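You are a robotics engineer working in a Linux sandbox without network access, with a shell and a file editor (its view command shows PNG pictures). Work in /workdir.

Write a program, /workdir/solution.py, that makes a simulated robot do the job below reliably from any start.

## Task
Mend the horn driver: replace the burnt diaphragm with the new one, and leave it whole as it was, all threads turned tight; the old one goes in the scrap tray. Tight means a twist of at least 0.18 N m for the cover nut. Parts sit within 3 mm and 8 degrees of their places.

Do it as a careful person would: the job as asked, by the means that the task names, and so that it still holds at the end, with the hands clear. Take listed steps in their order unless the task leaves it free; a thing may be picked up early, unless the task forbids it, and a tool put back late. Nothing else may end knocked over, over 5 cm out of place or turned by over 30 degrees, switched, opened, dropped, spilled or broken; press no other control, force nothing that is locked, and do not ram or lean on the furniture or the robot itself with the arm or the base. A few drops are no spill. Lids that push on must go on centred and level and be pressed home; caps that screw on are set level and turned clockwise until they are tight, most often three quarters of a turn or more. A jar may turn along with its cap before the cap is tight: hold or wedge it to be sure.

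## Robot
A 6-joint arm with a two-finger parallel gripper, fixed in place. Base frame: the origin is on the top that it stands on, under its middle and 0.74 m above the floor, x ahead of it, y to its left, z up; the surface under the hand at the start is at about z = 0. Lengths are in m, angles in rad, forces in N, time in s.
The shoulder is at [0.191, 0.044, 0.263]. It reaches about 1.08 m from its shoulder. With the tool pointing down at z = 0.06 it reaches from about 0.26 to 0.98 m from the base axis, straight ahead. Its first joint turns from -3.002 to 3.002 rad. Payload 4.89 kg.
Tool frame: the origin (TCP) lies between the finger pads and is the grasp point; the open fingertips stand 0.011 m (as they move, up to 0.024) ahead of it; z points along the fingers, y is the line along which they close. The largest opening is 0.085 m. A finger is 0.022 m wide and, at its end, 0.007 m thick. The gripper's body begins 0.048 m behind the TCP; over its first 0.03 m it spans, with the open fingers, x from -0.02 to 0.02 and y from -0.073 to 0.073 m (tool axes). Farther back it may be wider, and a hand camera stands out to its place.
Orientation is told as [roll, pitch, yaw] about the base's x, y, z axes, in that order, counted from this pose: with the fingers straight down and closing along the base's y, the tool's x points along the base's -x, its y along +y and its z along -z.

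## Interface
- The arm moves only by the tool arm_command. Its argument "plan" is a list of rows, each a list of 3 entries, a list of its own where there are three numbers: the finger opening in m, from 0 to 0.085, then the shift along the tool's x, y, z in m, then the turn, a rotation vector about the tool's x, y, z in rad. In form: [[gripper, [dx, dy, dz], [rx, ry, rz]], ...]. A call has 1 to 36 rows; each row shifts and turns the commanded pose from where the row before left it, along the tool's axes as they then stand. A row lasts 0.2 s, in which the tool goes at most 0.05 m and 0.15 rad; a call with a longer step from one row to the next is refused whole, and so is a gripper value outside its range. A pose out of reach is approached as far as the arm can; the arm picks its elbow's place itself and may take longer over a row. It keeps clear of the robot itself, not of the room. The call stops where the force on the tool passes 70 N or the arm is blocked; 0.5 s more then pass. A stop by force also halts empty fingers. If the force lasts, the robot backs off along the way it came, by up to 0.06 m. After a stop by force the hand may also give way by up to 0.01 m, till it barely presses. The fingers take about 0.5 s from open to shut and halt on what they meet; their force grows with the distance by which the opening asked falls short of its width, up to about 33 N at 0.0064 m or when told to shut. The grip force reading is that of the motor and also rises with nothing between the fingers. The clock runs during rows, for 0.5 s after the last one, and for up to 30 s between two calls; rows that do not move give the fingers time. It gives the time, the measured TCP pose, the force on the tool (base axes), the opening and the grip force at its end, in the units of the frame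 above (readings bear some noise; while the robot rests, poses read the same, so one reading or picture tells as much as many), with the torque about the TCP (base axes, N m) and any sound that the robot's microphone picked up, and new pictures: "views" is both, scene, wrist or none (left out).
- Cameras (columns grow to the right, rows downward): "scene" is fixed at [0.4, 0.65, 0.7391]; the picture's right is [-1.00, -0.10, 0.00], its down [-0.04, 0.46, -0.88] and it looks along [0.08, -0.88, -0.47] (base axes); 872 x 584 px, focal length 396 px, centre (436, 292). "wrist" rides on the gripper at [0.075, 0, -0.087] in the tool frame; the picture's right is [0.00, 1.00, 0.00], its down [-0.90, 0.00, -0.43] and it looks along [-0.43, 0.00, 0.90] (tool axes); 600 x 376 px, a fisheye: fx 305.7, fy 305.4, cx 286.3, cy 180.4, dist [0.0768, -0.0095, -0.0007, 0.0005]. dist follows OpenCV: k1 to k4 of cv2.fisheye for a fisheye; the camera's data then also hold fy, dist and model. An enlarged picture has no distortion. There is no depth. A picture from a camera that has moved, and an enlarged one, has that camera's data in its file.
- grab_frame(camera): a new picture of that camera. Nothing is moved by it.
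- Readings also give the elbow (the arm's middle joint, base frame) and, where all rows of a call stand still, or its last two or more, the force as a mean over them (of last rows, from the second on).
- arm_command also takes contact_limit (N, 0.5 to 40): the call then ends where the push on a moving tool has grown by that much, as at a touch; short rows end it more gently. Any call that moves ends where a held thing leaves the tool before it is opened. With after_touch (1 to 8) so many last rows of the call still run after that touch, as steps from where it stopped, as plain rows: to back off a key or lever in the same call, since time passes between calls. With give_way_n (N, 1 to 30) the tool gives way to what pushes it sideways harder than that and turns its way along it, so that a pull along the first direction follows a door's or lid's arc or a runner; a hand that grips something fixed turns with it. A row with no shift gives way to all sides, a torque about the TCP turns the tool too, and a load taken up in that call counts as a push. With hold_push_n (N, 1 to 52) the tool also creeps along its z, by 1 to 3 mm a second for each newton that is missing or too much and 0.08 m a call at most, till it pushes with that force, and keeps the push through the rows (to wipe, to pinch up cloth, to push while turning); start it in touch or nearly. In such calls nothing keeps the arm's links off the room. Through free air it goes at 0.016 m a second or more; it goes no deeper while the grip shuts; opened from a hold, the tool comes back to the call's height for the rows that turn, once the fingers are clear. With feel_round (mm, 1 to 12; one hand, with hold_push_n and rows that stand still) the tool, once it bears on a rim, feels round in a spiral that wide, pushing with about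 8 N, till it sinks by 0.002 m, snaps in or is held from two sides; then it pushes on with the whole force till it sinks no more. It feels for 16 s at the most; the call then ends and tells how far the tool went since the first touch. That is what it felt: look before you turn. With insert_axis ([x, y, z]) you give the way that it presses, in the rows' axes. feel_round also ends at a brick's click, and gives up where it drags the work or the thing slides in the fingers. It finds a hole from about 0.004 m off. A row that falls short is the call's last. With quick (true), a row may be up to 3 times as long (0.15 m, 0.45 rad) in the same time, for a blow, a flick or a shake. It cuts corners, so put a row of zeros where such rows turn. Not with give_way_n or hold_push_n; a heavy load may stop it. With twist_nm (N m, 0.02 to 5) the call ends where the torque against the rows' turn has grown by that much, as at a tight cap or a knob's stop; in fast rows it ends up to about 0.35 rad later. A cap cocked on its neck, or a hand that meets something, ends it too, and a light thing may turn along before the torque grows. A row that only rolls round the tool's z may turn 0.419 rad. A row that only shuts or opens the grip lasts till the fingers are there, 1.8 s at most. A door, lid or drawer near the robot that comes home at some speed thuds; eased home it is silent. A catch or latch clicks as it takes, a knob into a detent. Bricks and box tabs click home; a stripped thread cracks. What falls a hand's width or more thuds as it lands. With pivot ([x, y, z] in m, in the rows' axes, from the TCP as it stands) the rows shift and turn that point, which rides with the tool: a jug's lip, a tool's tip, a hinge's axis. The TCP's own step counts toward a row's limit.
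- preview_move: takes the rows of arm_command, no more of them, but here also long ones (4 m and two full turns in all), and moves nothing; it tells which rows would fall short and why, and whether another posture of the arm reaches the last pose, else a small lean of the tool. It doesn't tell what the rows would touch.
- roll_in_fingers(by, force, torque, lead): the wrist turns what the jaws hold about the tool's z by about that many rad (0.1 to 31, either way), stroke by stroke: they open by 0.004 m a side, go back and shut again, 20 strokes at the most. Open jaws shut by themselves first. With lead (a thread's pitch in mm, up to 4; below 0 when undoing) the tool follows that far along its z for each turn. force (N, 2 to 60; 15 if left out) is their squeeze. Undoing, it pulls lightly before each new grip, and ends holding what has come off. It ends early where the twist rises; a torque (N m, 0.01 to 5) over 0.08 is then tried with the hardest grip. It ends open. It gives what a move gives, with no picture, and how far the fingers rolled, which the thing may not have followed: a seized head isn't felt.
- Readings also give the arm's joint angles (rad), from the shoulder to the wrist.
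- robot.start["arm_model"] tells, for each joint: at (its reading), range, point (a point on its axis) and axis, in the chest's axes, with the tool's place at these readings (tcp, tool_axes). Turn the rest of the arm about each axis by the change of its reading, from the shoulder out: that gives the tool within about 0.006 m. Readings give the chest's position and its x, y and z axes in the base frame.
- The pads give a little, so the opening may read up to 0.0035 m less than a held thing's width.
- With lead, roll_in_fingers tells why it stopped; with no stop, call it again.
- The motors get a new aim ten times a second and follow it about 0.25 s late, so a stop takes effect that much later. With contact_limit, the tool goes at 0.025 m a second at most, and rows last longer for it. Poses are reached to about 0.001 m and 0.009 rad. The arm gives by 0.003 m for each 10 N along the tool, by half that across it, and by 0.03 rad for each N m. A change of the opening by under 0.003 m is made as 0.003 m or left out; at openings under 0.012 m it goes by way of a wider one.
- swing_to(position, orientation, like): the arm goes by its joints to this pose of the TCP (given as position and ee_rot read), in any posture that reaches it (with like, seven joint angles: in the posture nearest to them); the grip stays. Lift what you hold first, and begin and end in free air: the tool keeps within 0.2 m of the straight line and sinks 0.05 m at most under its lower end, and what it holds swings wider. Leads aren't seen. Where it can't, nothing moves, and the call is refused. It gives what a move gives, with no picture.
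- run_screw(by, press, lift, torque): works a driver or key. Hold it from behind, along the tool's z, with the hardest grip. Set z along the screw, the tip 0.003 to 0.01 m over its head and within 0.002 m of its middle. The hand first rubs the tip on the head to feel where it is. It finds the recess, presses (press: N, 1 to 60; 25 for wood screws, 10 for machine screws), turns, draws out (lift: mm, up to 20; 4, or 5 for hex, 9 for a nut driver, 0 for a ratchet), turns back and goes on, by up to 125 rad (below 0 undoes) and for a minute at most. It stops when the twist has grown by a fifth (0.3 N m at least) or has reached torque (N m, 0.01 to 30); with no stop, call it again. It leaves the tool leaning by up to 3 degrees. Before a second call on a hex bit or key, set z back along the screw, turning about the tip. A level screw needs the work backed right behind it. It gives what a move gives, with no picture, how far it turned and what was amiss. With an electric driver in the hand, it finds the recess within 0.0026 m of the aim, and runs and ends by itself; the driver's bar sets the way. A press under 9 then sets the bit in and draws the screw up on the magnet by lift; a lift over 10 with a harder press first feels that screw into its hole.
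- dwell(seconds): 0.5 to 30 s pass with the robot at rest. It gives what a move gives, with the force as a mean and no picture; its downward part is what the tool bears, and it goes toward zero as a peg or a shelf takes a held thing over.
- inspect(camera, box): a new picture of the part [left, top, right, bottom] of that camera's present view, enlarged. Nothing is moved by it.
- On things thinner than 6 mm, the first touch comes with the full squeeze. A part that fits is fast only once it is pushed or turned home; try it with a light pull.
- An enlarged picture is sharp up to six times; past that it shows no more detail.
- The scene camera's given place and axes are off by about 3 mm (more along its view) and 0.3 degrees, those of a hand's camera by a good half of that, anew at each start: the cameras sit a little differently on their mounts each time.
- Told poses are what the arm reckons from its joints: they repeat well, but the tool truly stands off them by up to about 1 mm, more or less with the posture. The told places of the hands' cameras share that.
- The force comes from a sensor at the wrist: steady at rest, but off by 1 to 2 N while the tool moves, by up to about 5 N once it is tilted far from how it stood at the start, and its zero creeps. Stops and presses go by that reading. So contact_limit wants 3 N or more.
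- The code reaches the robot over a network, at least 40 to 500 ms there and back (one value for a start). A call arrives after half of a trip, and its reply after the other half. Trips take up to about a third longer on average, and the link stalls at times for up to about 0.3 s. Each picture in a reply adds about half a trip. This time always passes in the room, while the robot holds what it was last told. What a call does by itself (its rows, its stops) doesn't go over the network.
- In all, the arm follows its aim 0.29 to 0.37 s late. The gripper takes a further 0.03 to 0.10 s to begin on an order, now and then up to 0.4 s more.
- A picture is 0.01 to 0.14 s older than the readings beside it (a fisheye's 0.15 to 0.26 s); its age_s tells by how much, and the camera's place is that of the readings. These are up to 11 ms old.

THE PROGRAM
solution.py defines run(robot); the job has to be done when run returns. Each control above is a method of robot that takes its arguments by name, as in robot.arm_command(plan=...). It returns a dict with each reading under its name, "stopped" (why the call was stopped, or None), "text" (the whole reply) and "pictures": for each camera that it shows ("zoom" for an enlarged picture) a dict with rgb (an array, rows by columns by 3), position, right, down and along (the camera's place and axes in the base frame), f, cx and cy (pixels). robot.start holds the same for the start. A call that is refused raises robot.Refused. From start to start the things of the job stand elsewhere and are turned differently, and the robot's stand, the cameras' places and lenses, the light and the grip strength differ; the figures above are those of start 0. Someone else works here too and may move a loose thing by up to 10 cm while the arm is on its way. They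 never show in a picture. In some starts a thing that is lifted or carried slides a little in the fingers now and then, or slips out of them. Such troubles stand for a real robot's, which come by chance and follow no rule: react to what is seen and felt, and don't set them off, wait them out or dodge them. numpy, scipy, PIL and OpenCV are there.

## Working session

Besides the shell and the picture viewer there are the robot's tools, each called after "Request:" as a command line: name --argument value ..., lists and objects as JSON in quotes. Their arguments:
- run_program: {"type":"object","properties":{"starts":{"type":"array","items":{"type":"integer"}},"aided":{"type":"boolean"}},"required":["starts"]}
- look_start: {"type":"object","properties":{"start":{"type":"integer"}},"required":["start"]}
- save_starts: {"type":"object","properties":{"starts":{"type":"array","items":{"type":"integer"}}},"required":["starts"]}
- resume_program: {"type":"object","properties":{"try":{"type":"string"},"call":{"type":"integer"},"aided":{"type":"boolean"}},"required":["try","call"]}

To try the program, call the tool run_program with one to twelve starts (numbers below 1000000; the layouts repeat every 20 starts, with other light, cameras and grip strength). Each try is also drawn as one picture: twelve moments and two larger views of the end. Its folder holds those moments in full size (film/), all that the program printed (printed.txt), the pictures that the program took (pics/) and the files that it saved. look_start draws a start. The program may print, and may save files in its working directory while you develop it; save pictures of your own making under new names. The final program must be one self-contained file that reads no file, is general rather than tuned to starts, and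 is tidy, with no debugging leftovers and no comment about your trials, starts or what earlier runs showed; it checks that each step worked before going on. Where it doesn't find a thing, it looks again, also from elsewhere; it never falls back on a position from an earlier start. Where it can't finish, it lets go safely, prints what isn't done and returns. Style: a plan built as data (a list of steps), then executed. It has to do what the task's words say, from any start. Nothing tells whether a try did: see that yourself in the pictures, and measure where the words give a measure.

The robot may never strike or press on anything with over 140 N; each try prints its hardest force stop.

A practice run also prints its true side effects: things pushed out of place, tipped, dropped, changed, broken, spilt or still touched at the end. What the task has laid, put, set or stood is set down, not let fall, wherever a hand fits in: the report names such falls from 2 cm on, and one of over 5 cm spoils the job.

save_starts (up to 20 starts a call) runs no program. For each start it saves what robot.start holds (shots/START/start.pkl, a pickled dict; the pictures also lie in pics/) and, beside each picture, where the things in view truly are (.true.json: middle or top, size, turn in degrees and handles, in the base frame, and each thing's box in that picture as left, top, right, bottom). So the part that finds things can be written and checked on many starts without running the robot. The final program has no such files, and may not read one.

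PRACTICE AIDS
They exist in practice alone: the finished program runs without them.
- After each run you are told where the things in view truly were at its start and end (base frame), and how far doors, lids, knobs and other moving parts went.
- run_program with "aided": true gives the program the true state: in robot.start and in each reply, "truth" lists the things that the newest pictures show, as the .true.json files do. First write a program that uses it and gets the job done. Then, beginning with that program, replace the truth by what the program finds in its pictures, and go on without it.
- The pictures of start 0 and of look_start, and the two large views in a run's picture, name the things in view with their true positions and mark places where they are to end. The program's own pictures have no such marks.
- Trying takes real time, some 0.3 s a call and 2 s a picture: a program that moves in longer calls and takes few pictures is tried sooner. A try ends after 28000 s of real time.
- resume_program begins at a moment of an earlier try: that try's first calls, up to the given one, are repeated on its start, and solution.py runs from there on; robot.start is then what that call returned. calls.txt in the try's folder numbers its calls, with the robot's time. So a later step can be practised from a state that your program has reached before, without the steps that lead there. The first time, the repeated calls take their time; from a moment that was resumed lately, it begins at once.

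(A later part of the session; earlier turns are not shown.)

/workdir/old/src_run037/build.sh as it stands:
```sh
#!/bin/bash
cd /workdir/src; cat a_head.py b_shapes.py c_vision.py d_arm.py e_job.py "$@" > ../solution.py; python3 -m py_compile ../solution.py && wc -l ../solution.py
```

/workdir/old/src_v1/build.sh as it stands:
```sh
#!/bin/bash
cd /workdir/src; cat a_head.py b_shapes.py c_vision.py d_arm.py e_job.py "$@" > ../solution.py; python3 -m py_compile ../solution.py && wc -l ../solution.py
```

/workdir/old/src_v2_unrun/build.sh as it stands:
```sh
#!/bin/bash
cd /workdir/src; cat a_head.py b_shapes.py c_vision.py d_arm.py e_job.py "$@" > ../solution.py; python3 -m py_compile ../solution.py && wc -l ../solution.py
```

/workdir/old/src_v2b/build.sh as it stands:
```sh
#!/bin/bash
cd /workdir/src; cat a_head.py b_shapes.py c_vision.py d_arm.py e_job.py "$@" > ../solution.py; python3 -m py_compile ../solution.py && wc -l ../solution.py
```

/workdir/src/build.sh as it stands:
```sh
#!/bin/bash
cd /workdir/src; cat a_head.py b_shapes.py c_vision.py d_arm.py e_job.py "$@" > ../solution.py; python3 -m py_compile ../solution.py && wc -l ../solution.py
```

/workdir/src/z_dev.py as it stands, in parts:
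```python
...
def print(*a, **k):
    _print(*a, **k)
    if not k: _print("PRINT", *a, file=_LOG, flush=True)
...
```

```bash
cd /workdir; python3 - <<'E'
import glob,re,numpy as np
for p in sorted(glob.glob('runs/039*/log.txt')):
    ctx=None; worst=(0,); feel=0; last=None; jump=0
    for l in open(p):
        if re.match(r"[A-Z_]{4,}",l): ctx=l.strip(); feel+=l.startswith("FEEL")
        m=re.match(r"\s+(\d+) (?:arm_|dwel) (\d+) .*?t \S+ (\[.*?\]) (\[.*?\]) F (\[.*?\])",l)
        if m and ctx and not ctx.startswith(("UNSCREW","SCREW_DOWN")):
            F=np.linalg.norm(eval(m[5]))
            if F>worst[0]: worst=(round(F,1),ctx,m[1],m[4])
        m=re.match(r"\s+track driver magnet \((\S+) (\S+) .* e(\S+)",l)
        if m and float(m[3])>0.45:
            c=np.array([float(m[1]),float(m[2])])
            if last is not None: jump=max(jump,np.linalg.norm(c-last))
            last=c
    print(p[9:-8],worst,"feel",feel,"driver jump %.4f"%jump)
E
cat src/c_vision.py
```

```text
start180240 (np.float64(1.7), 'LINE_UP', '179', '[-0.005, -0.04, -2.489]') feel 0 driver jump 0.0006
start30230 (np.float64(5.8), 'FEEL_HOME', '225', '[0.0, -0.002, 0.009]') feel 1 driver jump 0.0007
start38584 (np.float64(4.3), 'LINE_UP', '337', '[-0.007, 0.009, -0.003]') feel 0 driver jump 0.0006
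start395389 (np.float64(2.1), 'LINE_UP', '268', '[-0.002, -0.005, -0.003]') feel 0 driver jump 0.0011
start452546 (np.float64(2.4), 'GRASP nut 3', '97', '[0.007, -0.002, 0.013]') feel 0 driver jump 0.0008
start471585 (np.float64(3.6), 'LINE_UP', '342', '[0.003, -0.002, -1.573]') feel 0 driver jump 0.0008
start564731 (np.float64(3.1), 'LOWER   0.012', '181', '[-0.003, 0.002, 0.004]') feel 0 driver jump 0.0007
start644661 (np.float64(2.8), 'LINE_UP', '362', '[0.003, 0.001, -1.559]') feel 0 driver jump 0.0010
start65648 (np.float64(2.8), 'LINE_UP', '382', '[-0.002, -0.007, 0.004]') feel 0 driver jump 0.0009
start723383 (np.float64(2.6), 'GRASP nut 1', '34', '[0.0, 0.0, -0.005]') feel 0 driver jump 0.0005
start877427 (np.float64(2.7), 'LINE_UP', '301', '[0.003, 0.003, -0.003]') feel 0 driver jump 0.0009
start912302 (np.float64(2.7), 'LINE_UP', '128', '[0.002, -0.004, -2.353]') feel 0 driver jump 0.0006
# ---------------------------------------------------------------- pictures

HUES = {"red": (-22, 20, 0.4), "brown": (-56, -11, 0.13), "brass": (-105, -55, 0.25),
        "blue": (105, 165, 0.35), "green": (-200, -125, 0.09)}
TABLE_CHROMA = (-0.21, -0.09)
FLAT = np.array([1, 1, 0, 0, 0, 1.0])
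SHIFT = np.array([1, 1, 0, 0, 0, 0.0])
HEIGHT = np.array([0, 0, 1, 0, 0, 0.0])
FREE = np.ones(6)


class Camera:
    """What is learnt about a camera: how it truly sits, and its colour cast."""

    def __init__(self):
        self.mount, self.cast = np.zeros(6), np.zeros(2)


class View:
    """One picture, with the means to compare it with models."""

    def __init__(self, picture, camera):
        self.data, self.camera, self.cache = picture, camera, {}
        self.rgb = cv2.GaussianBlur(np.asarray(picture["rgb"], np.float32), (0, 0), 0.9)
        self.told = np.eye(4)
        axes = np.transpose([picture["right"], picture["down"], picture["along"]])
        self.told[:3, :3] = Rotation.from_matrix(axes).as_matrix()
        self.told[:3, 3] = picture["position"]
        level = np.log(self.rgb + 5)
        self.chroma = level[..., ::2] - level[..., 1:2] - np.float32(camera.cast)

    def balanced(self):
        """Learn the camera's colour cast from the green table, and take it out of the picture."""
        green = self.chroma[(self.colour("green") > 0) & (self.rgb[..., 1] > 60)]
        if len(green) > 2000:
            self.camera.cast += np.median(green, axis=0) - TABLE_CHROMA
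        return View(self.data, self.camera)

    @property
    def place(self):
        return self.told @ nudge(self.camera.mount)

    def project(self, points, place=None):
        """Where points show, as array indices (column, row)."""
        place, data = self.place if place is None else place, self.data
        local = (points - place[:3, 3]) @ place[:3, :3]
        if data.get("model") == "fisheye":
            off = np.hypot(local[..., 0], local[..., 1]) + 1e-12
            angle = np.arctan2(off, local[..., 2])
            scale = angle * np.polyval([*data["dist"][::-1], 1], angle ** 2) / off
        else:
            scale = 1 / np.maximum(local[..., 2], 1e-3)
        focal = (data["f"], data.get("fy", data["f"]))
        return local[..., :2] * scale[..., None] * focal + (data["cx"] - 0.5, data["cy"] - 0.5)

    def pixel(self, point):
        """The size of one pixel at this point, in m."""
        return np.linalg.norm(point - self.told[:3, 3]) / self.data["f"]

    def inside(self, pixels):
        return ((pixels > 1) & (pixels < np.subtract(self.rgb.shape[1::-1], 2))).all(-1)

    @staticmethod
    def sample(image, pixels):
        pixels = np.clip(pixels, -9, 9999).astype(np.float32)
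        return cv2.remap(image, pixels[..., 0], pixels[..., 1], cv2.INTER_LINEAR)

    def blot(self, points):
        """Take the colour out of the picture where these points show."""
        cv2.fillConvexPoly(self.chroma, cv2.convexHull(np.int32(self.project(points))), (0, 0))
        self.cache = {}

    def colour(self, name):
        """1 where the picture has this colour, else 0."""
        if name not in self.cache:
            strength = np.linalg.norm(self.chroma, axis=2)
            if name.startswith("not "):
                mask = self.colour(name[4:]) == 0
            elif name == "grey":
                mask = (strength < 0.3) & (self.colour("table") == 0)
            elif name == "table":
                off = np.linalg.norm(self.chroma - TABLE_CHROMA, axis=2)
                mask = (off < 0.085) & (self.rgb[..., 1] > 45)
            else:
                low, high, least = HUES[name]
                hue = np.degrees(np.arctan2(self.chroma[..., 1], self.chroma[..., 0]))
                mask = ((hue - low) % 360 < high - low) & (strength > least)
            self.cache[name] = mask.astype(np.float32)
        return self.cache[name]

    def grain(self, blur):
        """Which way edges run at each pixel (as a doubled angle), whatever their contrast."""
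        if blur not in self.cache:
            if blur:
                field = cv2.GaussianBlur(self.grain(0), (0, 0), blur) * np.hypot(1, blur / 2.5)
            else:
                dx, dy = (cv2.Sobel(self.rgb, -1, *way, scale=0.125) for way in ((1, 0), (0, 1)))
                xx, yy, xy = (cv2.GaussianBlur((a * b).sum(2), (0, 0), 0.8)
                              for a, b in ((dx, dx), (dy, dy), (dx, dy)))
                energy = xx + yy
                field = np.dstack([yy - xx, -2 * xy]) / (
                    energy + 5 * np.median(energy) + 2)[..., None]
            self.cache[blur] = field.astype(np.float32)
        return self.cache[blur]

    def facing(self, rows, frames):
        eye = np.einsum("...i,...ij->...j", self.told[:3, 3] - frames[..., :3, 3],
                        frames[..., :3, :3])
        return eye @ rows[:, 6:].T > (rows[:, :3] * rows[:, 6:]).sum(1)

    def trace(self, rows, frames):
        """Where edge points show, and which way their edges run there."""
        pixels = self.project(carry(frames, rows[:, :3]))
        run = self.project(carry(frames, rows[:, :3] + 1e-4 * rows[:, 3:6])) - pixels
        return pixels, run / (np.linalg.norm(run, axis=-1, keepdims=True) + 1e-12)

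    def mean(self, values, rows, frames):
        seen = self.facing(rows, frames)
        return (values * seen).sum(-1) / np.maximum(seen.sum(-1), 0.4 * len(rows))

    def colour_match(self, colour, rows, frames):
        values = self.sample(self.colour(colour), self.project(carry(frames, rows[:, :3])))
        return self.mean(values, rows, frames)

    def edge_match(self, rows, frames, blur=0.0):
        pixels, run = self.trace(rows, frames)
        blur = round(blur / self.pixel(frames[0, :3, 3]))
        field, (x, y) = self.sample(self.grain(blur), pixels), np.moveaxis(run, -1, 0)
        return self.mean(field[..., 0] * (x * x - y * y) + field[..., 1] * 2 * x * y, rows, frames)

    def nearest_edges(self, rows, frame, reach):
        """For model points: the point, the picture's best edge near it, and that edge's normal."""
        pixels, run = self.trace(rows, frame)
        normal = run[:, ::-1] * (1, -1)
        width = max(reach / self.pixel(frame[:3, 3]), 1.5)
        offsets = np.arange(-np.ceil(2 * width) - 2, np.ceil(2 * width) + 3) / 2
        across = pixels[:, None] + offsets[:, None] * normal[:, None]
        profile = sum(self.sample(self.rgb, across + k * run[:, None]) for k in (-1.5, 0, 1.5)) / 3
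        slope, offsets = np.linalg.norm(profile[:, 2:] - profile[:, :-2], axis=2), offsets[1:-1]
        peaks = (slope[:, 1:-1] >= slope[:, :-2]) & (slope[:, 1:-1] > slope[:, 2:])
        merit = peaks * np.sqrt(slope[:, 1:-1]) * np.exp(-0.5 * (offsets[1:-1] / width) ** 2)
        best, each = merit.argmax(1) + 1, np.arange(len(rows))
        before, peak, after = (slope[each, best + k] for k in (-1, 0, 1))
        skew = (after - before) / (2 * peak - before - after + 1e-6)
        shift = offsets[best] + np.clip(skew, -1, 1) / 4
        good = ((merit.max(1) > 0) & (peak > 2.5) & self.facing(rows, frame)
                & self.inside(across[:, [0, -1]]).all(1))
        return rows[good, :3], (pixels + shift[:, None] * normal)[good], normal[good]


def colour_score(views, shape, frames):
    """How well a shape's own colours match, the first above all, and how well those around it."""
    *body, around = (np.mean([view.colour_match(*group, frames) for view in views], 0)
                     for group in shape.body + [shape.around])
    return body[0] * (1 + np.mean(body[1:] or body, 0)) / 2, around


def edge_score(views, shape, frames, blur=0.0):
    return np.mean([view.edge_match(shape.edges, frames, blur) for view in views], 0)


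def fit(views, shape, frame, freedom, reach=0.0012, calibrate=False):
    """Settle a pose onto the pictures' edges; to calibrate, the camera's mounting as well."""
    camera, start = views[0].camera, frame
    if not np.any(freedom):
        return frame
    leeway = np.r_[freedom * (0.004, 0.004, 0.004, 0.15, 0.15, 0.15 * (shape.turns > 0)),
                   np.repeat((0.002, 0.0003), 3) * calibrate]
    loose = leeway > 0
    mount, guess = camera.mount, np.zeros(loose.sum())

    def unpack(values):
        steps = np.zeros(12)
        steps[loose] = values * leeway[loose]
        return start @ nudge(steps[:6]), mount + steps[6:]

    def misses(values):
        trial, seat = unpack(values)
        out = []
        for view, (points, pixels, normal) in zip(views, found):
            off = view.project(carry(trial, points), view.told @ nudge(seat)) - pixels
            out.append((off * normal).sum(1) / max(0.2 * window / view.pixel(start[:3, 3]), 0.4))
        out = np.concatenate(out)
        return np.r_[np.sign(out) * np.sqrt(np.log1p(out ** 2)), values]

    for window in np.geomspace(reach, 0.0004, 5 if calibrate else 3):
        found = [view.nearest_edges(shape.edges, frame, window) for view in views]
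        guess = least_squares(misses, guess, max_nfev=25).x
        frame, camera.mount = unpack(guess)
    return frame


class Sighting:
    """A pose settled onto the pictures, and how well they bear it out."""

    def __init__(self, views, shape, frame, freedom):
        frame = fit(views, shape, frame, freedom)
        if shape.turns and freedom[5]:
            turned = frame @ nudge(np.outer(np.linspace(-0.3, 0.3, 121), (0, 0, 0, 0, 0, 1)))
            gain = edge_score(views, shape, turned)
            if gain.max() > gain[60] + 0.04:
                frame = fit(views, shape, turned[gain.argmax()], freedom)
        self.shape, self.frame = shape, frame
        self.edges = edge_score(views, shape, frame[None])[0]
        self.body, self.around = (score[0] for score in colour_score(views, shape, frame[None]))
        self.merit = self.edges + self.body / 2 + self.around / 8
        self.sure = self.edges > 0.5 and self.body > 0.45 and self.around >= 0.75 * shape.faint


def search(views, shape, guess, spread, most=1, allowed=None):
    """The best sightings within a spread (six half-ranges) of a guess, best first."""
    rng = np.random.default_rng(0)
    spread = np.array(spread, float)
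    spread[5] = min(spread[5], PI / shape.turns) if shape.turns else 0
    pitch = np.clip(shape.radius / 5, 0.004, 0.009)
    count = 8 * spread[0] * spread[1] / pitch ** 2 * (1 + 400 * spread[2])
    steps = rng.uniform(-1, 1, (int(np.clip(count, 3000, 2e5)), 6)) * spread
    steps[:, 3:5] *= rng.uniform(0, 1, (len(steps), 1))

    def frames_of(steps):
        return guess @ nudge(steps * (1, 1, 1, 1, 1, 0)) @ nudge(steps * (0, 0, 0, 0, 0, 1))

    def ranked(steps, blur):
        scores = [[]]
        for first in range(0, len(steps), 3000):
            frames = frames_of(steps[first:first + 3000])
            body, around = colour_score(views, shape, frames)
            scores.append(edge_score(views, shape, frames, blur) + body / 2 + around / 8 if blur
                          else body + np.minimum(body, around))
        return steps[np.argsort(-np.concatenate(scores))]

    if allowed is not None:
        steps = steps[allowed(frames_of(steps)[:, :2, 3])]
    if spread[0] > 0.06:
        steps = ranked(steps, None)[:25000]
    if spread[0] <= 0.06 or spread[2]:
        steps = ranked(steps, 0.0015 + 0.008 * spread[0])
    found, distinct = [], min(shape.radius * (0.5 if spread[2] else 1.2), spread[0])
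    while len(found) < most and len(steps):
        near = np.hypot(*(steps - steps[0])[:, :2].T) < distinct
        best, steps = steps[near][:40], steps[~near]
        for size, turn in ((0.003, PI), (0.002, 0), (0.0014, 0), (0.001, 0), (0.0006, 0)):
            angle = size / min(shape.radius, 0.03)
            scale = np.minimum((size, size, size, angle, angle, max(angle, turn)), spread / 2)
            crowd = np.repeat(best, 50 if turn else 25, 0)
            crowd = np.vstack([best, crowd + rng.normal(size=crowd.shape) * scale])
            crowd[:, 5] = wrap(crowd[:, 5] * shape.turns) / max(shape.turns, 1)
            best = ranked(np.clip(crowd, -spread, spread), size / 2)[:40]
        found.append(Sighting(views, shape, frames_of(best[0]), spread > 0))
    return sorted(found, key=lambda sighting: -sighting.merit)


def track(views, shape, guess, freedom):
    """The sighting of a thing that is at or close to a guess."""
    near = Sighting(views, shape, guess, freedom)
    wider = search(views, shape, guess, freedom * (0.007, 0.007, 0.006, 0.25, 0.25, 0.4), 2)[0]
    return wider if wider.merit > near.merit + 0.04 else near


def reconcile(views, shape, guess):
    """A thing's pose on the table from looks from several sides, and the camera's mounting."""
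    frames = [search([view], shape, guess, (0.02, 0.02, 0, 0, 0, PI))[0].frame for view in views]
    rows = np.vstack([np.c_[np.eye(2), view.told[:2, :2]] for view in views])
    misses = np.concatenate([(frame - frames[-1])[:2, 3] for frame in frames])
    shift, offset = np.linalg.lstsq(rows, misses, rcond=0.05)[0].reshape(2, 2)
    views[0].camera.mount[:2] -= offset
    frame = pose(*shift) @ frames[-1]
    for reach in (0.004, 0.002, 0.0008):
        frame = fit(views, shape, frame, FLAT, reach, calibrate=True)
    return frame
```

```bash
cd /workdir; n=$(grep -n "^FEEL_HOME" runs/039_start30230/log.txt | cut -d: -f1); sed -n "$((n-16)),$((n+16))p" runs/039_start30230/log.txt | cut -c1-200; echo; grep -c "^FEEL_HOME" runs/03[1789]*/log.txt | grep -v ":0"; src/build.sh; awk 'length>100' solution.py | wc -l; grep -n "#" solution.py | grep -v -- "-----"; grep -nE "open\(|truth|pickle|import |imwrite|print\(" solution.py; python3 -m pyflakes solution.py 2>&1 | head
```

```text
   216 arm_ 5 {'contact_limit': 6} t 515.6 [0.1409, -0.6316, 0.0239] [0.005, -0.002, 0.004] F [-0.8, 0.2, 0.3] Tz 0.03 gap 0.058 q6 -1.66 
   217 arm_ 3  t 517.3 [0.1409, -0.6309, 0.024] [-0.004, -0.004, 0.004] F [-0.87, -0.21, 0.6] Tz 0.03 gap 0.048 q6 -1.66 
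   218 arm_ 7 {'contact_limit': 10} t 519.7 [0.141, -0.6309, 0.0476] [-0.004, -0.004, 0.004] F [-1.6, -0.2, -0.5] Tz 0.0 gap 0.048 q6 -1.66 
LOWER driver  0.010999999999999996
   219 arm_ 16  t 523.9 [0.2412, -0.4494, 0.0955] [-0.002, -0.002, 0.004] F [-1.06, -0.75, -0.43] Tz 0.03 gap 0.048 q6 -1.471 
   220 inspect
       track driver magnet (0.2410 -0.4500 0.0000 yaw -179.6 tilt 0.0) e0.68 b0.71 a0.89 
LINE_UP  
   221 inspect
       track clamp ring (0.2409 -0.4499 0.0719 yaw -179.8 tilt 0.2) e0.84 b1.00 a0.92 
   222 arm_ 3  t 527.4 [0.2411, -0.4497, 0.0849] [0.0, -0.002, 0.009] F [-0.4, -0.4, 0.8] Tz 0.04 gap 0.048 q6 -1.478 
   223 inspect
       track clamp ring (0.2408 -0.4501 0.0616 yaw -179.5 tilt 0.1) e0.86 b1.00 a0.86 
   in hand (0.0004 0.0004 -0.0233 yaw 0.0 tilt 0.1)
   224 arm_ 8 {'contact_limit': 4} t 530.8 [0.2414, -0.4498, 0.0756] [0.0, -0.002, 0.009] F [-0.8, -0.8, 0.0] Tz 0.04 gap 0.048 q6 -1.478 stopped in row 7: the force on the tool changed by as much as 
   rest height 0.0023
FEEL_HOME 
   225 arm_ 10 {'hold_push_n': 6} t 533.8 [0.2416, -0.45, 0.0739] [0.0, -0.002, 0.009] F [-1.67, 0.36, 5.55] Tz 0.03 gap 0.048 q6 -1.478 
RELEASE
   226 arm_ 7  t 536.4 [0.2415, -0.4497, 0.1324] [0.0, -0.002, 0.009] F [-1.5, -0.6, 0.0] Tz 0.01 gap 0.058 q6 -1.478 
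LOCATE clamp ring
MEASURE clamp ring
VISIT driver
   228 arm_ 4  t 538.5 [0.2407, -0.4499, 0.1341] [0.0, -0.002, 0.009] F [-0.94, -1.07, 0.22] Tz 0.02 gap 0.058 q6 -1.48 
   229 inspect
       track driver magnet (0.2412 -0.4502 0.0000 yaw -179.7 tilt 0.0) e0.88 b1.00 a0.75 
   230 inspect
       track clamp ring (0.2412 -0.4505 0.0505 yaw -179.6 tilt 0.2) e0.95 b1.00 a1.00 
   -> True (0.2414 -0.4505 0.0500 yaw -179.6 tilt 0.0)
===== put the cover back 538.5
LOCATE cover
MEASURE cover
GRASP cover

runs/031_start39008/log.txt:1
runs/031_start611309/log.txt:1
runs/031_start855626/log.txt:1
runs/031_start905984/log.txt:1
runs/031_start970785/log.txt:2
runs/037_start18183/log.txt:2
runs/037_start206593/log.txt:1
runs/037_start500078/log.txt:1
runs/039_start30230/log.txt:1
1510 ../solution.py
0
96:# A model's points are rows of nine numbers: the place, the way the edge runs there, and the
97:# way the point faces (it is seen only by a camera on that side).
772:SLIDE_ROOM = 0.011  # a carried part may slide down in the fingers
775:TIGHT_NM = (0.28, 0.22)  # the lesser twist is for a grip that slips before the greater
778:SIDEWAYS_LIMIT = 0.6  # leaning further out of the arm's plane folds the hand against the wrist
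850:            (0, 0.011, side if hollow else -1, side + 0.007, -tip),  # fingers
851:            (0, 0.02, side, side + 0.03, 0.02),  # knuckles
852:            (0, 0.02, -1, 0.073, 0.048),  # body
853:            (0.05, 0.05, -1, 0.025, 0.062),  # camera
854:            (0, 0.045, -1, 0.045, 0.08), (0, 0.065, -1, 0.065, 0.17)):  # flange, wrist
7:from contextlib import suppress
9:import cv2
10:import numpy as np
11:from scipy.optimize import least_squares
12:from scipy.spatial.transform import Rotation
1497:            print(f"{title}: {setback}")
1507:            print("Not done: " + "; ".join(title for title, *_ in PLAN[index:-1]) + ".")
1510:    print("The driver is mended and the burnt diaphragm is in the scrap tray.")
python3.13: No module named pyflakes
```

```bash
cd /workdir; cp solution.py old/solution_run040.py; md5sum solution.py; for s in 959364 285065 535966 367327 239648 511449 210190 999671 95292 182893 810934 810315 584056 167077 174338 3339 7960 275521 283422 218383 219204 380185 412106 261687; do ls -d runs/*_start$s 2>/dev/null; done
```

```text
339ccae8723c859e256c537f743c621a  solution.py
```

Request:
run_program --starts '[959364,285065,535966,367327,239648,511449,210190,999671,95292,182893,810934,810315]'

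```text
start 959364: the program ran to its end; ended at 945 s after 595 calls; force stops 0; side effects: none; picture: runs/040_start959364/film.png
truly, at the start (base frame, m): new diaphragm middle [0.211, -0.817, 0.009], turned 117.0 degrees; driver cover middle [0.25, -0.6, 0.052], turned -90.0 degrees; cover nut middle [0.282, -0.6, 0.06], turned -90.0 degrees; cover nut middle [0.219, -0.564, 0.06], turned -90.0 degrees; cover nut middle [0.219, -0.636, 0.06], turned -90.0 degrees; scrap top [0.182, -0.413, 0.004], turned -76.0 degrees
truly, at the end (base frame, m): driver cover middle [0.25, -0.6, 0.052], turned -90.0 degrees; cover nut middle [0.039, -0.617, 0.016], turned 43.0 degrees; cover nut middle [0.11, -0.57, 0.016], turned 104.0 degrees; cover nut middle [0.18, -0.721, 0.016], turned 107.0 degrees; burnt diaphragm middle [0.182, -0.415, 0.013], turned -90.0 degrees; scrap top [0.182, -0.413, 0.004], turned -76.0 degrees; driver magnet middle [0.24, -0.6, 0.028], turned -90.0 degrees; scrap tray middle [0.182, -0.413, 0.015], turned -76.0 degrees
screw nut 1 on tight: the part left the fingers
screw nut 1 on tight: the part left the fingers
screw nut 1 on tight: the part left the fingers
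screw nut 1 on tight: the part left the fingers
screw nut 1 on tight: the nut 1 is not between the fingers
screw nut 1 on tight: the part left the fingers
Not done: screw nut 1 on tight; screw nut 2 on tight; screw nut 3 on tight; look the work over.

start 285065: the program ran to its end; ended at 1009 s after 422 calls; force stops 0; side effects: none; picture: runs/040_start285065/film.png
truly, at the start (base frame, m): new diaphragm middle [0.519, -0.372, 0.009], turned -63.0 degrees; driver cover middle [0.6, -0.25, 0.052], turned -180.0 degrees; cover nut middle [0.6, -0.282, 0.06], turned -180.0 degrees; cover nut middle [0.636, -0.219, 0.06], turned -180.0 degrees; cover nut middle [0.564, -0.219, 0.06], turned -180.0 degrees; scrap top [0.921, -0.203, 0.004], turned 166.0 degrees; driver magnet middle [0.6, -0.24, 0.028], turned 180.0 degrees
truly, at the end (base frame, m): driver cover middle [0.598, -0.25, 0.052], turned 180.0 degrees; cover nut middle [0.599, -0.282, 0.06], turned 164.0 degrees; cover nut middle [0.635, -0.219, 0.06], turned 153.0 degrees; cover nut middle [0.562, -0.219, 0.06], turned 162.0 degrees; burnt diaphragm middle [0.921, -0.202, 0.013], turned 180.0 degrees; scrap top [0.921, -0.203, 0.004], turned 166.0 degrees; driver magnet middle [0.599, -0.24, 0.028], turned 180.0 degrees; driver leaflet middle [0.656, -0.552, 0.133], turned -180.0 degrees; scrap tray middle [0.921, -0.203, 0.015], turned 166.0 degrees
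The driver is mended and the burnt diaphragm is in the scrap tray.

start 535966: the program ran to its end; ended at 919 s after 399 calls; force stops 0; side effects: none; picture: runs/040_start535966/film.png
truly, at the start (base frame, m): new diaphragm middle [0.091, -0.754, 0.009], turned 158.0 degrees; driver cover middle [0.25, -0.5, 0.052], turned -90.0 degrees; cover nut middle [0.282, -0.5, 0.06], turned -90.0 degrees; cover nut middle [0.219, -0.464, 0.06], turned -90.0 degrees; cover nut middle [0.219, -0.536, 0.06], turned -90.0 degrees; scrap top [0.188, -0.26, 0.004], turned -68.0 degrees; scrap tray middle [0.188, -0.26, 0.015], turned -68.0 degrees; driver magnet middle [0.24, -0.5, 0.028], turned -90.0 degrees; driver leaflet middle [0.542, -0.608, 0.133], turned -78.0 degrees
truly, at the end (base frame, m): driver cover middle [0.25, -0.5, 0.052], turned -90.0 degrees; cover nut middle [0.282, -0.499, 0.06], turned 22.0 degrees; cover nut middle [0.219, -0.463, 0.06], turned 6.0 degrees; cover nut middle [0.219, -0.536, 0.06], turned 33.0 degrees; burnt diaphragm middle [0.187, -0.261, 0.013], turned -90.0 degrees; scrap top [0.188, -0.26, 0.004], turned -68.0 degrees; driver magnet middle [0.24, -0.499, 0.028], turned -90.0 degrees; scrap tray middle [0.188, -0.26, 0.015], turned -68.0 degrees; driver leaflet middle [0.542, -0.608, 0.133], turned -78.0 degrees
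The driver is mended and the burnt diaphragm is in the scrap tray.

start 367327: the program ran to its end; ended at 1021 s after 436 calls; force stops 0; side effects: none; picture: runs/040_start367327/film.png
truly, at the start (base frame, m): new diaphragm middle [0.182, -0.768, 0.009], turned -65.0 degrees; driver cover middle [0.2, -0.55, 0.052], turned -90.0 degrees; cover nut middle [0.232, -0.55, 0.06], turned -90.0 degrees; cover nut middle [0.169, -0.514, 0.06], turned -90.0 degrees; cover nut middle [0.169, -0.586, 0.06], turned -90.0 degrees; scrap top [0.222, -0.304, 0.004], turned -88.0 degrees; driver magnet middle [0.19, -0.55, 0.028], turned -90.0 degrees; scrap tray middle [0.222, -0.304, 0.015], turned -88.0 degrees
truly, at the end (base frame, m): driver cover middle [0.2, -0.549, 0.052], turned -90.0 degrees; cover nut middle [0.232, -0.549, 0.06], turned 26.0 degrees; cover nut middle [0.169, -0.512, 0.06], turned 27.0 degrees; cover nut middle [0.169, -0.585, 0.06], turned 28.0 degrees; burnt diaphragm middle [0.221, -0.305, 0.013], turned -90.0 degrees; scrap top [0.222, -0.304, 0.004], turned -88.0 degrees; driver magnet middle [0.19, -0.549, 0.028], turned -90.0 degrees; scrap tray middle [0.222, -0.304, 0.015], turned -88.0 degrees; driver leaflet middle [0.529, -0.527, 0.133], turned -84.0 degrees
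put the cover back: the part left the fingers
The driver is mended and the burnt diaphragm is in the scrap tray.

start 239648: the program ran to its end; ended at 961 s after 382 calls; force stops 0; side effects: none; picture: runs/040_start239648/film.png
truly, at the start (base frame, m): new diaphragm middle [0.371, -0.533, 0.009], turned -36.0 degrees; driver cover middle [0.25, -0.55, 0.052], turned -90.0 degrees; cover nut middle [0.282, -0.55, 0.06], turned -90.0 degrees; cover nut middle [0.219, -0.514, 0.06], turned -90.0 degrees; cover nut middle [0.219, -0.586, 0.06], turned -90.0 degrees; scrap top [0.199, -0.303, 0.004], turned -102.0 degrees; driver leaflet middle [0.574, -0.467, 0.133], turned -106.0 degrees; parts bin middle [0.61, 0.01, 0.063], turned -86.0 degrees; scrap tray middle [0.199, -0.303, 0.015], turned -102.0 degrees
truly, at the end (base frame, m): driver cover middle [0.25, -0.549, 0.052], turned -90.0 degrees; cover nut middle [0.282, -0.549, 0.06], turned 28.0 degrees; cover nut middle [0.219, -0.512, 0.06], turned 30.0 degrees; cover nut middle [0.219, -0.585, 0.06], turned 24.0 degrees; burnt diaphragm middle [0.198, -0.303, 0.013], turned -90.0 degrees; scrap top [0.199, -0.303, 0.004], turned -102.0 degrees; driver magnet middle [0.24, -0.549, 0.028], turned -90.0 degrees; scrap tray middle [0.199, -0.303, 0.015], turned -102.0 degrees; driver leaflet middle [0.574, -0.467, 0.133], turned -106.0 degrees
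The driver is mended and the burnt diaphragm is in the scrap tray.

start 511449: the program ran to its end; ended at 1017 s after 409 calls; force stops 0; side effects: none; picture: runs/040_start511449/film.png
truly, at the start (base frame, m): new diaphragm middle [0.007, -0.593, 0.009], turned 4.0 degrees; driver cover middle [0.2, -0.55, 0.052], turned -90.0 degrees; cover nut middle [0.232, -0.55, 0.06], turned -90.0 degrees; cover nut middle [0.169, -0.514, 0.06], turned -90.0 degrees; cover nut middle [0.169, -0.586, 0.06], turned -90.0 degrees; scrap top [0.292, -0.263, 0.004], turned -115.0 degrees; driver leaflet middle [0.518, -0.411, 0.133], turned -99.0 degrees; scrap tray middle [0.292, -0.263, 0.015], turned -115.0 degrees; parts bin middle [0.56, 0.01, 0.063], turned -86.0 degrees
truly, at the end (base frame, m): driver cover middle [0.201, -0.548, 0.052], turned -90.0 degrees; cover nut middle [0.232, -0.549, 0.06], turned 26.0 degrees; cover nut middle [0.169, -0.512, 0.06], turned 28.0 degrees; cover nut middle [0.169, -0.585, 0.06], turned 28.0 degrees; burnt diaphragm middle [0.291, -0.263, 0.013], turned -90.0 degrees; scrap top [0.292, -0.263, 0.004], turned -115.0 degrees; driver magnet middle [0.19, -0.549, 0.028], turned -90.0 degrees; driver leaflet middle [0.518, -0.411, 0.133], turned -99.0 degrees; scrap tray middle [0.292, -0.263, 0.015], turned -115.0 degrees
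The driver is mended and the burnt diaphragm is in the scrap tray.

start 210190: the program ran to its end; ended at 1102 s after 429 calls; force stops 0; side effects: none; picture: runs/040_start210190/film.png
truly, at the start (base frame, m): new diaphragm middle [0.222, -0.576, 0.009], turned 73.0 degrees; driver cover middle [0.25, -0.45, 0.052], turned -90.0 degrees; cover nut middle [0.282, -0.45, 0.06], turned -90.0 degrees; cover nut middle [0.219, -0.414, 0.06], turned -90.0 degrees; cover nut middle [0.219, -0.486, 0.06], turned -90.0 degrees; scrap top [0.305, -0.26, 0.004], turned -70.0 degrees; driver magnet middle [0.24, -0.45, 0.028], turned -90.0 degrees
truly, at the end (base frame, m): driver cover middle [0.25, -0.449, 0.052], turned -90.0 degrees; cover nut middle [0.282, -0.449, 0.06], turned 15.0 degrees; cover nut middle [0.219, -0.413, 0.06], turned -149.0 degrees; cover nut middle [0.219, -0.485, 0.06], turned 21.0 degrees; burnt diaphragm middle [0.304, -0.261, 0.013], turned -90.0 degrees; scrap top [0.305, -0.26, 0.004], turned -70.0 degrees; driver magnet middle [0.24, -0.449, 0.028], turned -90.0 degrees; scrap tray middle [0.305, -0.26, 0.015], turned -70.0 degrees; driver leaflet middle [0.582, -0.39, 0.133], turned -84.0 degrees
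unscrew nut 3: the part left the fingers
The driver is mended and the burnt diaphragm is in the scrap tray.

start 999671: the program ran to its end; ended at 967 s after 518 calls; force stops 0; side effects: none; picture: runs/040_start999671/film.png
truly, at the start (base frame, m): new diaphragm middle [0.133, -0.696, 0.009], turned 174.0 degrees; driver cover middle [0.15, -0.55, 0.052], turned -90.0 degrees; cover nut middle [0.182, -0.55, 0.06], turned -90.0 degrees; cover nut middle [0.119, -0.514, 0.06], turned -90.0 degrees; cover nut middle [0.119, -0.586, 0.06], turned -90.0 degrees; scrap top [0.171, -0.295, 0.004], turned -60.0 degrees; driver magnet middle [0.14, -0.55, 0.028], turned -90.0 degrees; scrap tray middle [0.171, -0.295, 0.015], turned -60.0 degrees; driver leaflet middle [0.455, -0.525, 0.133], turned -76.0 degrees
truly, at the end (base frame, m): driver cover middle [0.15, -0.548, 0.052], turned -90.0 degrees; cover nut middle [0.182, -0.549, 0.06], turned -12.0 degrees; cover nut middle [0.119, -0.512, 0.06], turned 39.0 degrees; cover nut middle [0.119, -0.585, 0.06], turned 42.0 degrees; burnt diaphragm middle [0.17, -0.295, 0.013], turned -90.0 degrees; scrap top [0.171, -0.295, 0.004], turned -60.0 degrees; driver magnet middle [0.14, -0.549, 0.028], turned -90.0 degrees; driver leaflet middle [0.455, -0.525, 0.133], turned -76.0 degrees; scrap tray middle [0.171, -0.295, 0.015], turned -60.0 degrees
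unscrew nut 1: the part left the fingers
The driver is mended and the burnt diaphragm is in the scrap tray.

start 95292: the program ran to its end; ended at 920 s after 396 calls; force stops 0; side effects: none; picture: runs/040_start95292/film.png
truly, at the start (base frame, m): new diaphragm middle [0.283, -0.644, 0.009], turned 121.0 degrees; driver cover middle [0.248, -0.53, 0.052], turned 135.0 degrees; cover nut middle [0.225, -0.553, 0.06], turned 135.0 degrees; cover nut middle [0.295, -0.534, 0.06], turned 135.0 degrees; cover nut middle [0.244, -0.483, 0.06], turned 135.0 degrees; scrap top [0.485, -0.754, 0.004], turned 135.0 degrees
truly, at the end (base frame, m): driver cover middle [0.247, -0.528, 0.052], turned 135.0 degrees; cover nut middle [0.224, -0.551, 0.06], turned 117.0 degrees; cover nut middle [0.295, -0.533, 0.06], turned 107.0 degrees; cover nut middle [0.243, -0.481, 0.06], turned 113.0 degrees; burnt diaphragm middle [0.486, -0.753, 0.013], turned 135.0 degrees; scrap top [0.485, -0.754, 0.004], turned 135.0 degrees; driver magnet middle [0.254, -0.522, 0.028], turned 135.0 degrees; driver leaflet middle [-0.041, -0.673, 0.133], turned 149.0 degrees; scrap tray middle [0.485, -0.754, 0.015], turned 135.0 degrees
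The driver is mended and the burnt diaphragm is in the scrap tray.

start 182893: the program ran to its end; ended at 977 s after 404 calls; force stops 0; side effects: none; picture: runs/040_start182893/film.png
truly, at the start (base frame, m): new diaphragm middle [0.333, -0.3, 0.009], turned 27.0 degrees; driver cover middle [0.495, -0.141, 0.052], turned -45.0 degrees; cover nut middle [0.518, -0.119, 0.06], turned -45.0 degrees; cover nut middle [0.447, -0.137, 0.06], turned -45.0 degrees; cover nut middle [0.499, -0.189, 0.06], turned -45.0 degrees; scrap top [0.318, 0.114, 0.004], turned -8.0 degrees; driver leaflet middle [0.64, 0.167, 0.133], turned -58.0 degrees; scrap tray middle [0.318, 0.114, 0.015], turned -8.0 degrees; driver magnet middle [0.488, -0.148, 0.028], turned -45.0 degrees
truly, at the end (base frame, m): driver cover middle [0.494, -0.141, 0.052], turned -45.0 degrees; cover nut middle [0.516, -0.118, 0.06], turned 59.0 degrees; cover nut middle [0.446, -0.137, 0.06], turned 70.0 degrees; cover nut middle [0.498, -0.188, 0.06], turned 72.0 degrees; burnt diaphragm middle [0.329, 0.118, 0.013], turned -45.0 degrees; scrap top [0.318, 0.114, 0.004], turned -8.0 degrees; driver magnet middle [0.487, -0.148, 0.028], turned -45.0 degrees; driver leaflet middle [0.64, 0.167, 0.133], turned -58.0 degrees; scrap tray middle [0.318, 0.114, 0.015], turned -8.0 degrees
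The driver is mended and the burnt diaphragm is in the scrap tray.

start 810934: the program ran to its end; ended at 904 s after 402 calls; force stops 0; side effects: none; picture: runs/040_start810934/film.png
truly, at the start (base frame, m): new diaphragm middle [0.465, -0.262, 0.009], turned -114.0 degrees; driver cover middle [0.6, -0.25, 0.052], turned -180.0 degrees; cover nut middle [0.6, -0.282, 0.06], turned -180.0 degrees; cover nut middle [0.636, -0.219, 0.06], turned -180.0 degrees; cover nut middle [0.564, -0.219, 0.06], turned -180.0 degrees; scrap top [0.923, -0.22, 0.004], turned -170.0 degrees
truly, at the end (base frame, m): driver cover middle [0.598, -0.249, 0.052], turned -180.0 degrees; cover nut middle [0.599, -0.281, 0.06], turned 161.0 degrees; cover nut middle [0.635, -0.218, 0.06], turned 153.0 degrees; cover nut middle [0.562, -0.219, 0.06], turned 155.0 degrees; burnt diaphragm middle [0.921, -0.219, 0.013], turned -180.0 degrees; scrap top [0.923, -0.22, 0.004], turned -170.0 degrees; driver magnet middle [0.598, -0.239, 0.028], turned -180.0 degrees; driver leaflet middle [0.512, -0.521, 0.133], turned -177.0 degrees; scrap tray middle [0.923, -0.22, 0.015], turned -170.0 degrees
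The driver is mended and the burnt diaphragm is in the scrap tray.

start 810315: the program ran to its end; ended at 908 s after 398 calls; force stops 0; side effects: none; picture: runs/040_start810315/film.png
truly, at the start (base frame, m): new diaphragm middle [0.19, -0.827, 0.009], turned 22.0 degrees; driver cover middle [0.2, -0.6, 0.052], turned -90.0 degrees; cover nut middle [0.232, -0.6, 0.06], turned -90.0 degrees; cover nut middle [0.169, -0.564, 0.06], turned -90.0 degrees; cover nut middle [0.169, -0.636, 0.06], turned -90.0 degrees; scrap top [0.282, -0.349, 0.004], turned -61.0 degrees
truly, at the end (base frame, m): driver cover middle [0.201, -0.599, 0.052], turned -90.0 degrees; cover nut middle [0.232, -0.599, 0.06], turned 23.0 degrees; cover nut middle [0.169, -0.562, 0.06], turned 28.0 degrees; cover nut middle [0.169, -0.635, 0.06], turned 27.0 degrees; burnt diaphragm middle [0.282, -0.35, 0.013], turned -90.0 degrees; scrap top [0.282, -0.349, 0.004], turned -61.0 degrees; driver magnet middle [0.19, -0.599, 0.028], turned -90.0 degrees; driver leaflet middle [0.469, -0.682, 0.133], turned -84.0 degrees; scrap tray middle [0.282, -0.349, 0.015], turned -61.0 degrees
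The driver is mended and the burnt diaphragm is in the scrap tray.
```

View /workdir/runs/040_start959364/film.png

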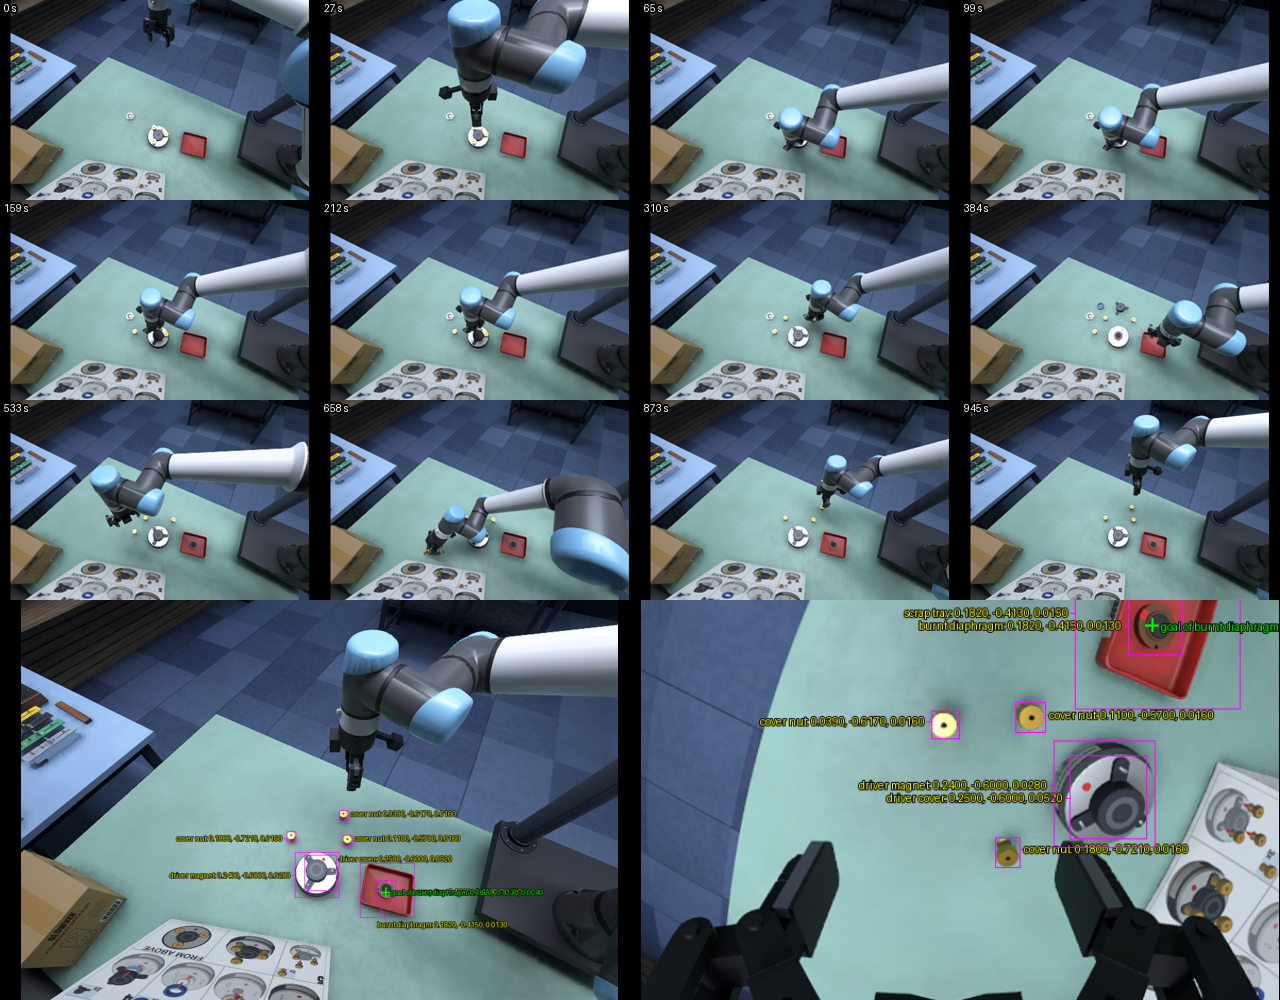

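```bash
cd /workdir; wc -l runs/040_start959364/calls.txt; sed -n 240,262p runs/040_start959364/calls.txt | cut -c1-200; ls runs/040_start959364/pics | wc -l; src/build.sh z_dev.py
```

```text
595 runs/040_start959364/calls.txt
240 505.9 s arm_command
241 506.0 s inspect
242 510.4 s arm_command
243 512.8 s arm_command
244 512.9 s preview_move
245 514.5 s arm_command
246 514.6 s inspect
247 515.3 s inspect
248 516.2 s preview_move
249 519.6 s arm_command
250 519.8 s inspect
251 520.4 s preview_move
252 520.5 s preview_move
253 522.3 s arm_command
254 524.1 s arm_command
255 525.7 s arm_command
256 527.7 s arm_command
257 528.8 s dwell
258 530.2 s arm_command
259 530.3 s preview_move
260 532.1 s arm_command
261 533.5 s arm_command
262 533.6 s inspect
206
1592 ../solution.py
```

Request:
run_program --starts '[959364]' --aided true

```text
start 959364: the program ran to its end; ended at 877 s after 386 calls; force stops 0; side effects: none; picture: runs/041_start959364/film.png
truly, at the start (base frame, m): new diaphragm middle [0.211, -0.817, 0.009], turned 117.0 degrees; driver cover middle [0.25, -0.6, 0.052], turned -90.0 degrees; cover nut middle [0.282, -0.6, 0.06], turned -90.0 degrees; cover nut middle [0.219, -0.564, 0.06], turned -90.0 degrees; cover nut middle [0.219, -0.636, 0.06], turned -90.0 degrees; scrap top [0.182, -0.413, 0.004], turned -76.0 degrees
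truly, at the end (base frame, m): driver cover middle [0.25, -0.599, 0.052], turned -90.0 degrees; cover nut middle [0.282, -0.599, 0.06], turned 23.0 degrees; cover nut middle [0.219, -0.562, 0.06], turned 20.0 degrees; cover nut middle [0.219, -0.635, 0.06], turned 29.0 degrees; burnt diaphragm middle [0.181, -0.414, 0.013], turned -90.0 degrees; scrap top [0.182, -0.413, 0.004], turned -76.0 degrees; driver magnet middle [0.24, -0.599, 0.028], turned -90.0 degrees; scrap tray middle [0.182, -0.413, 0.015], turned -76.0 degrees; driver leaflet middle [0.54, -0.645, 0.133], turned -70.0 degrees
The driver is mended and the burnt diaphragm is in the scrap tray.
```

```bash
cd /workdir; ls runs/040_start959364/pics | grep png | sed -n '45,103p' | tr '\n' ' '; echo; sed -n '215,595p' runs/040_start959364/calls.txt | awk '{c=substr($4,1,1); if($4=="dwell")c="D"; if($4=="inspect")c="I"; if ($4=="grab_frame")c="G"; if (c=="p") {p++; next}; if(p){printf "(%dp) ",p; p=0}; printf "%s:%s ", $1, c}' | fold -w 200; echo; cat runs/040_start959364/pics/$(ls runs/040_start959364/pics | grep json | sed -n 60p) | head -30 | tr -d '\n '
```

```text
244_zoom.png 247_zoom.png 255_zoom.png 256_zoom.png 258_zoom.png 264_zoom.png 265_zoom.png 268_zoom.png 276_zoom.png 277_zoom.png 279_zoom.png 285_zoom.png 286_zoom.png 289_zoom.png 302_zoom.png 305_zoom.png 308_zoom.png 312_zoom.png 315_zoom.png 329_zoom.png 330_zoom.png 333_zoom.png 336_zoom.png 337_zoom.png 341_zoom.png 344_wrist.png 345_zoom.png 354_zoom.png 358_zoom.png 361_zoom.png 364_zoom.png 393_zoom.png 396_zoom.png 399_zoom.png 400_zoom.png 403_zoom.png 407_zoom.png 408_zoom.png 411_zoom.png 474_zoom.png 475_zoom.png 478_zoom.png 481_zoom.png 484_zoom.png 487_zoom.png 490_zoom.png 554_zoom.png 557_zoom.png 588_zoom.png 592_zoom.png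 595_zoom.png 605_zoom.png 615_zoom.png 618_zoom.png 621_zoom.png 624_zoom.png 628_zoom.png 632_zoom.png 635_zoom.png 
215:a 216:a 217:a 218:I 219:I 220:a 221:I 222:a 223:a (1p) 225:a 226:I 227:I (1p) 229:a 230:I (2p) 233:a 234:a 235:a 236:a 237:a 238:I 239:I 240:a 241:I 242:a 243:a (1p) 245:a 246:I 247:I (1p) 249:a 2
50:I (2p) 253:a 254:a 255:a 256:a 257:D 258:a (1p) 260:a 261:a 262:I (1p) 264:a 265:I (1p) 267:a 268:I (2p) 271:a 272:I (1p) 274:a 275:I (2p) 278:a 279:a 280:a 281:a 282:a 283:D 284:a (1p) 286:a 287:a
 288:I 289:I (1p) 291:a 292:I (1p) 294:a 295:I 296:I (1p) 298:a 299:I (1p) 301:a 302:G 303:I (7p) 311:a 312:I (1p) 314:a 315:I (1p) 317:a 318:I (1p) 320:a 321:I (2p) 324:a 325:a 326:a 327:a 328:a 329:
a 330:a (12p) 343:a 344:D 345:a (1p) 347:a 348:a 349:I (1p) 351:a 352:I (1p) 354:a 355:I 356:I (1p) 358:a 359:I (1p) 361:a 362:I 363:I (1p) 365:a 366:I (4p) 371:a 372:a 373:a 374:a 375:a (46p) 422:a 4
23:D 424:a (1p) 426:a 427:a 428:I 429:I (1p) 431:a 432:I (1p) 434:a 435:I (1p) 437:a 438:I (1p) 440:a 441:I (1p) 443:a 444:I (4p) 449:a 450:a 451:a 452:a (48p) 501:a 502:a 503:a (1p) 505:a 506:a 507:I
 (1p) 509:a 510:I (4p) 515:a 516:a 517:a 518:a 519:a 520:a 521:a (13p) 535:a 536:a 537:a (1p) 539:a 540:I (2p) 543:a 544:I (1p) 546:a 547:I (2p) 550:a 551:a 552:a 553:a (1p) 555:a 556:I (7p) 564:a 565
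:a 566:I (1p) 568:a 569:I (1p) 571:a 572:I (1p) 574:a 575:I (1p) 577:a 578:I (2p) 581:a 582:I (1p) 584:a 585:I (2p) 588:a 589:a 590:a 591:a 592:D 593:a 594:a 595:a 
{"position":[0.2149,-0.6919,0.2874],"right":[0.5162,0.8565,-0.0023],"down":[0.7721,-0.4643,0.4339],"along":[0.3706,-0.2257,-0.9009],"f":507.4,"cx":298.1,"cy":404.1,"age_s":0.23}
```

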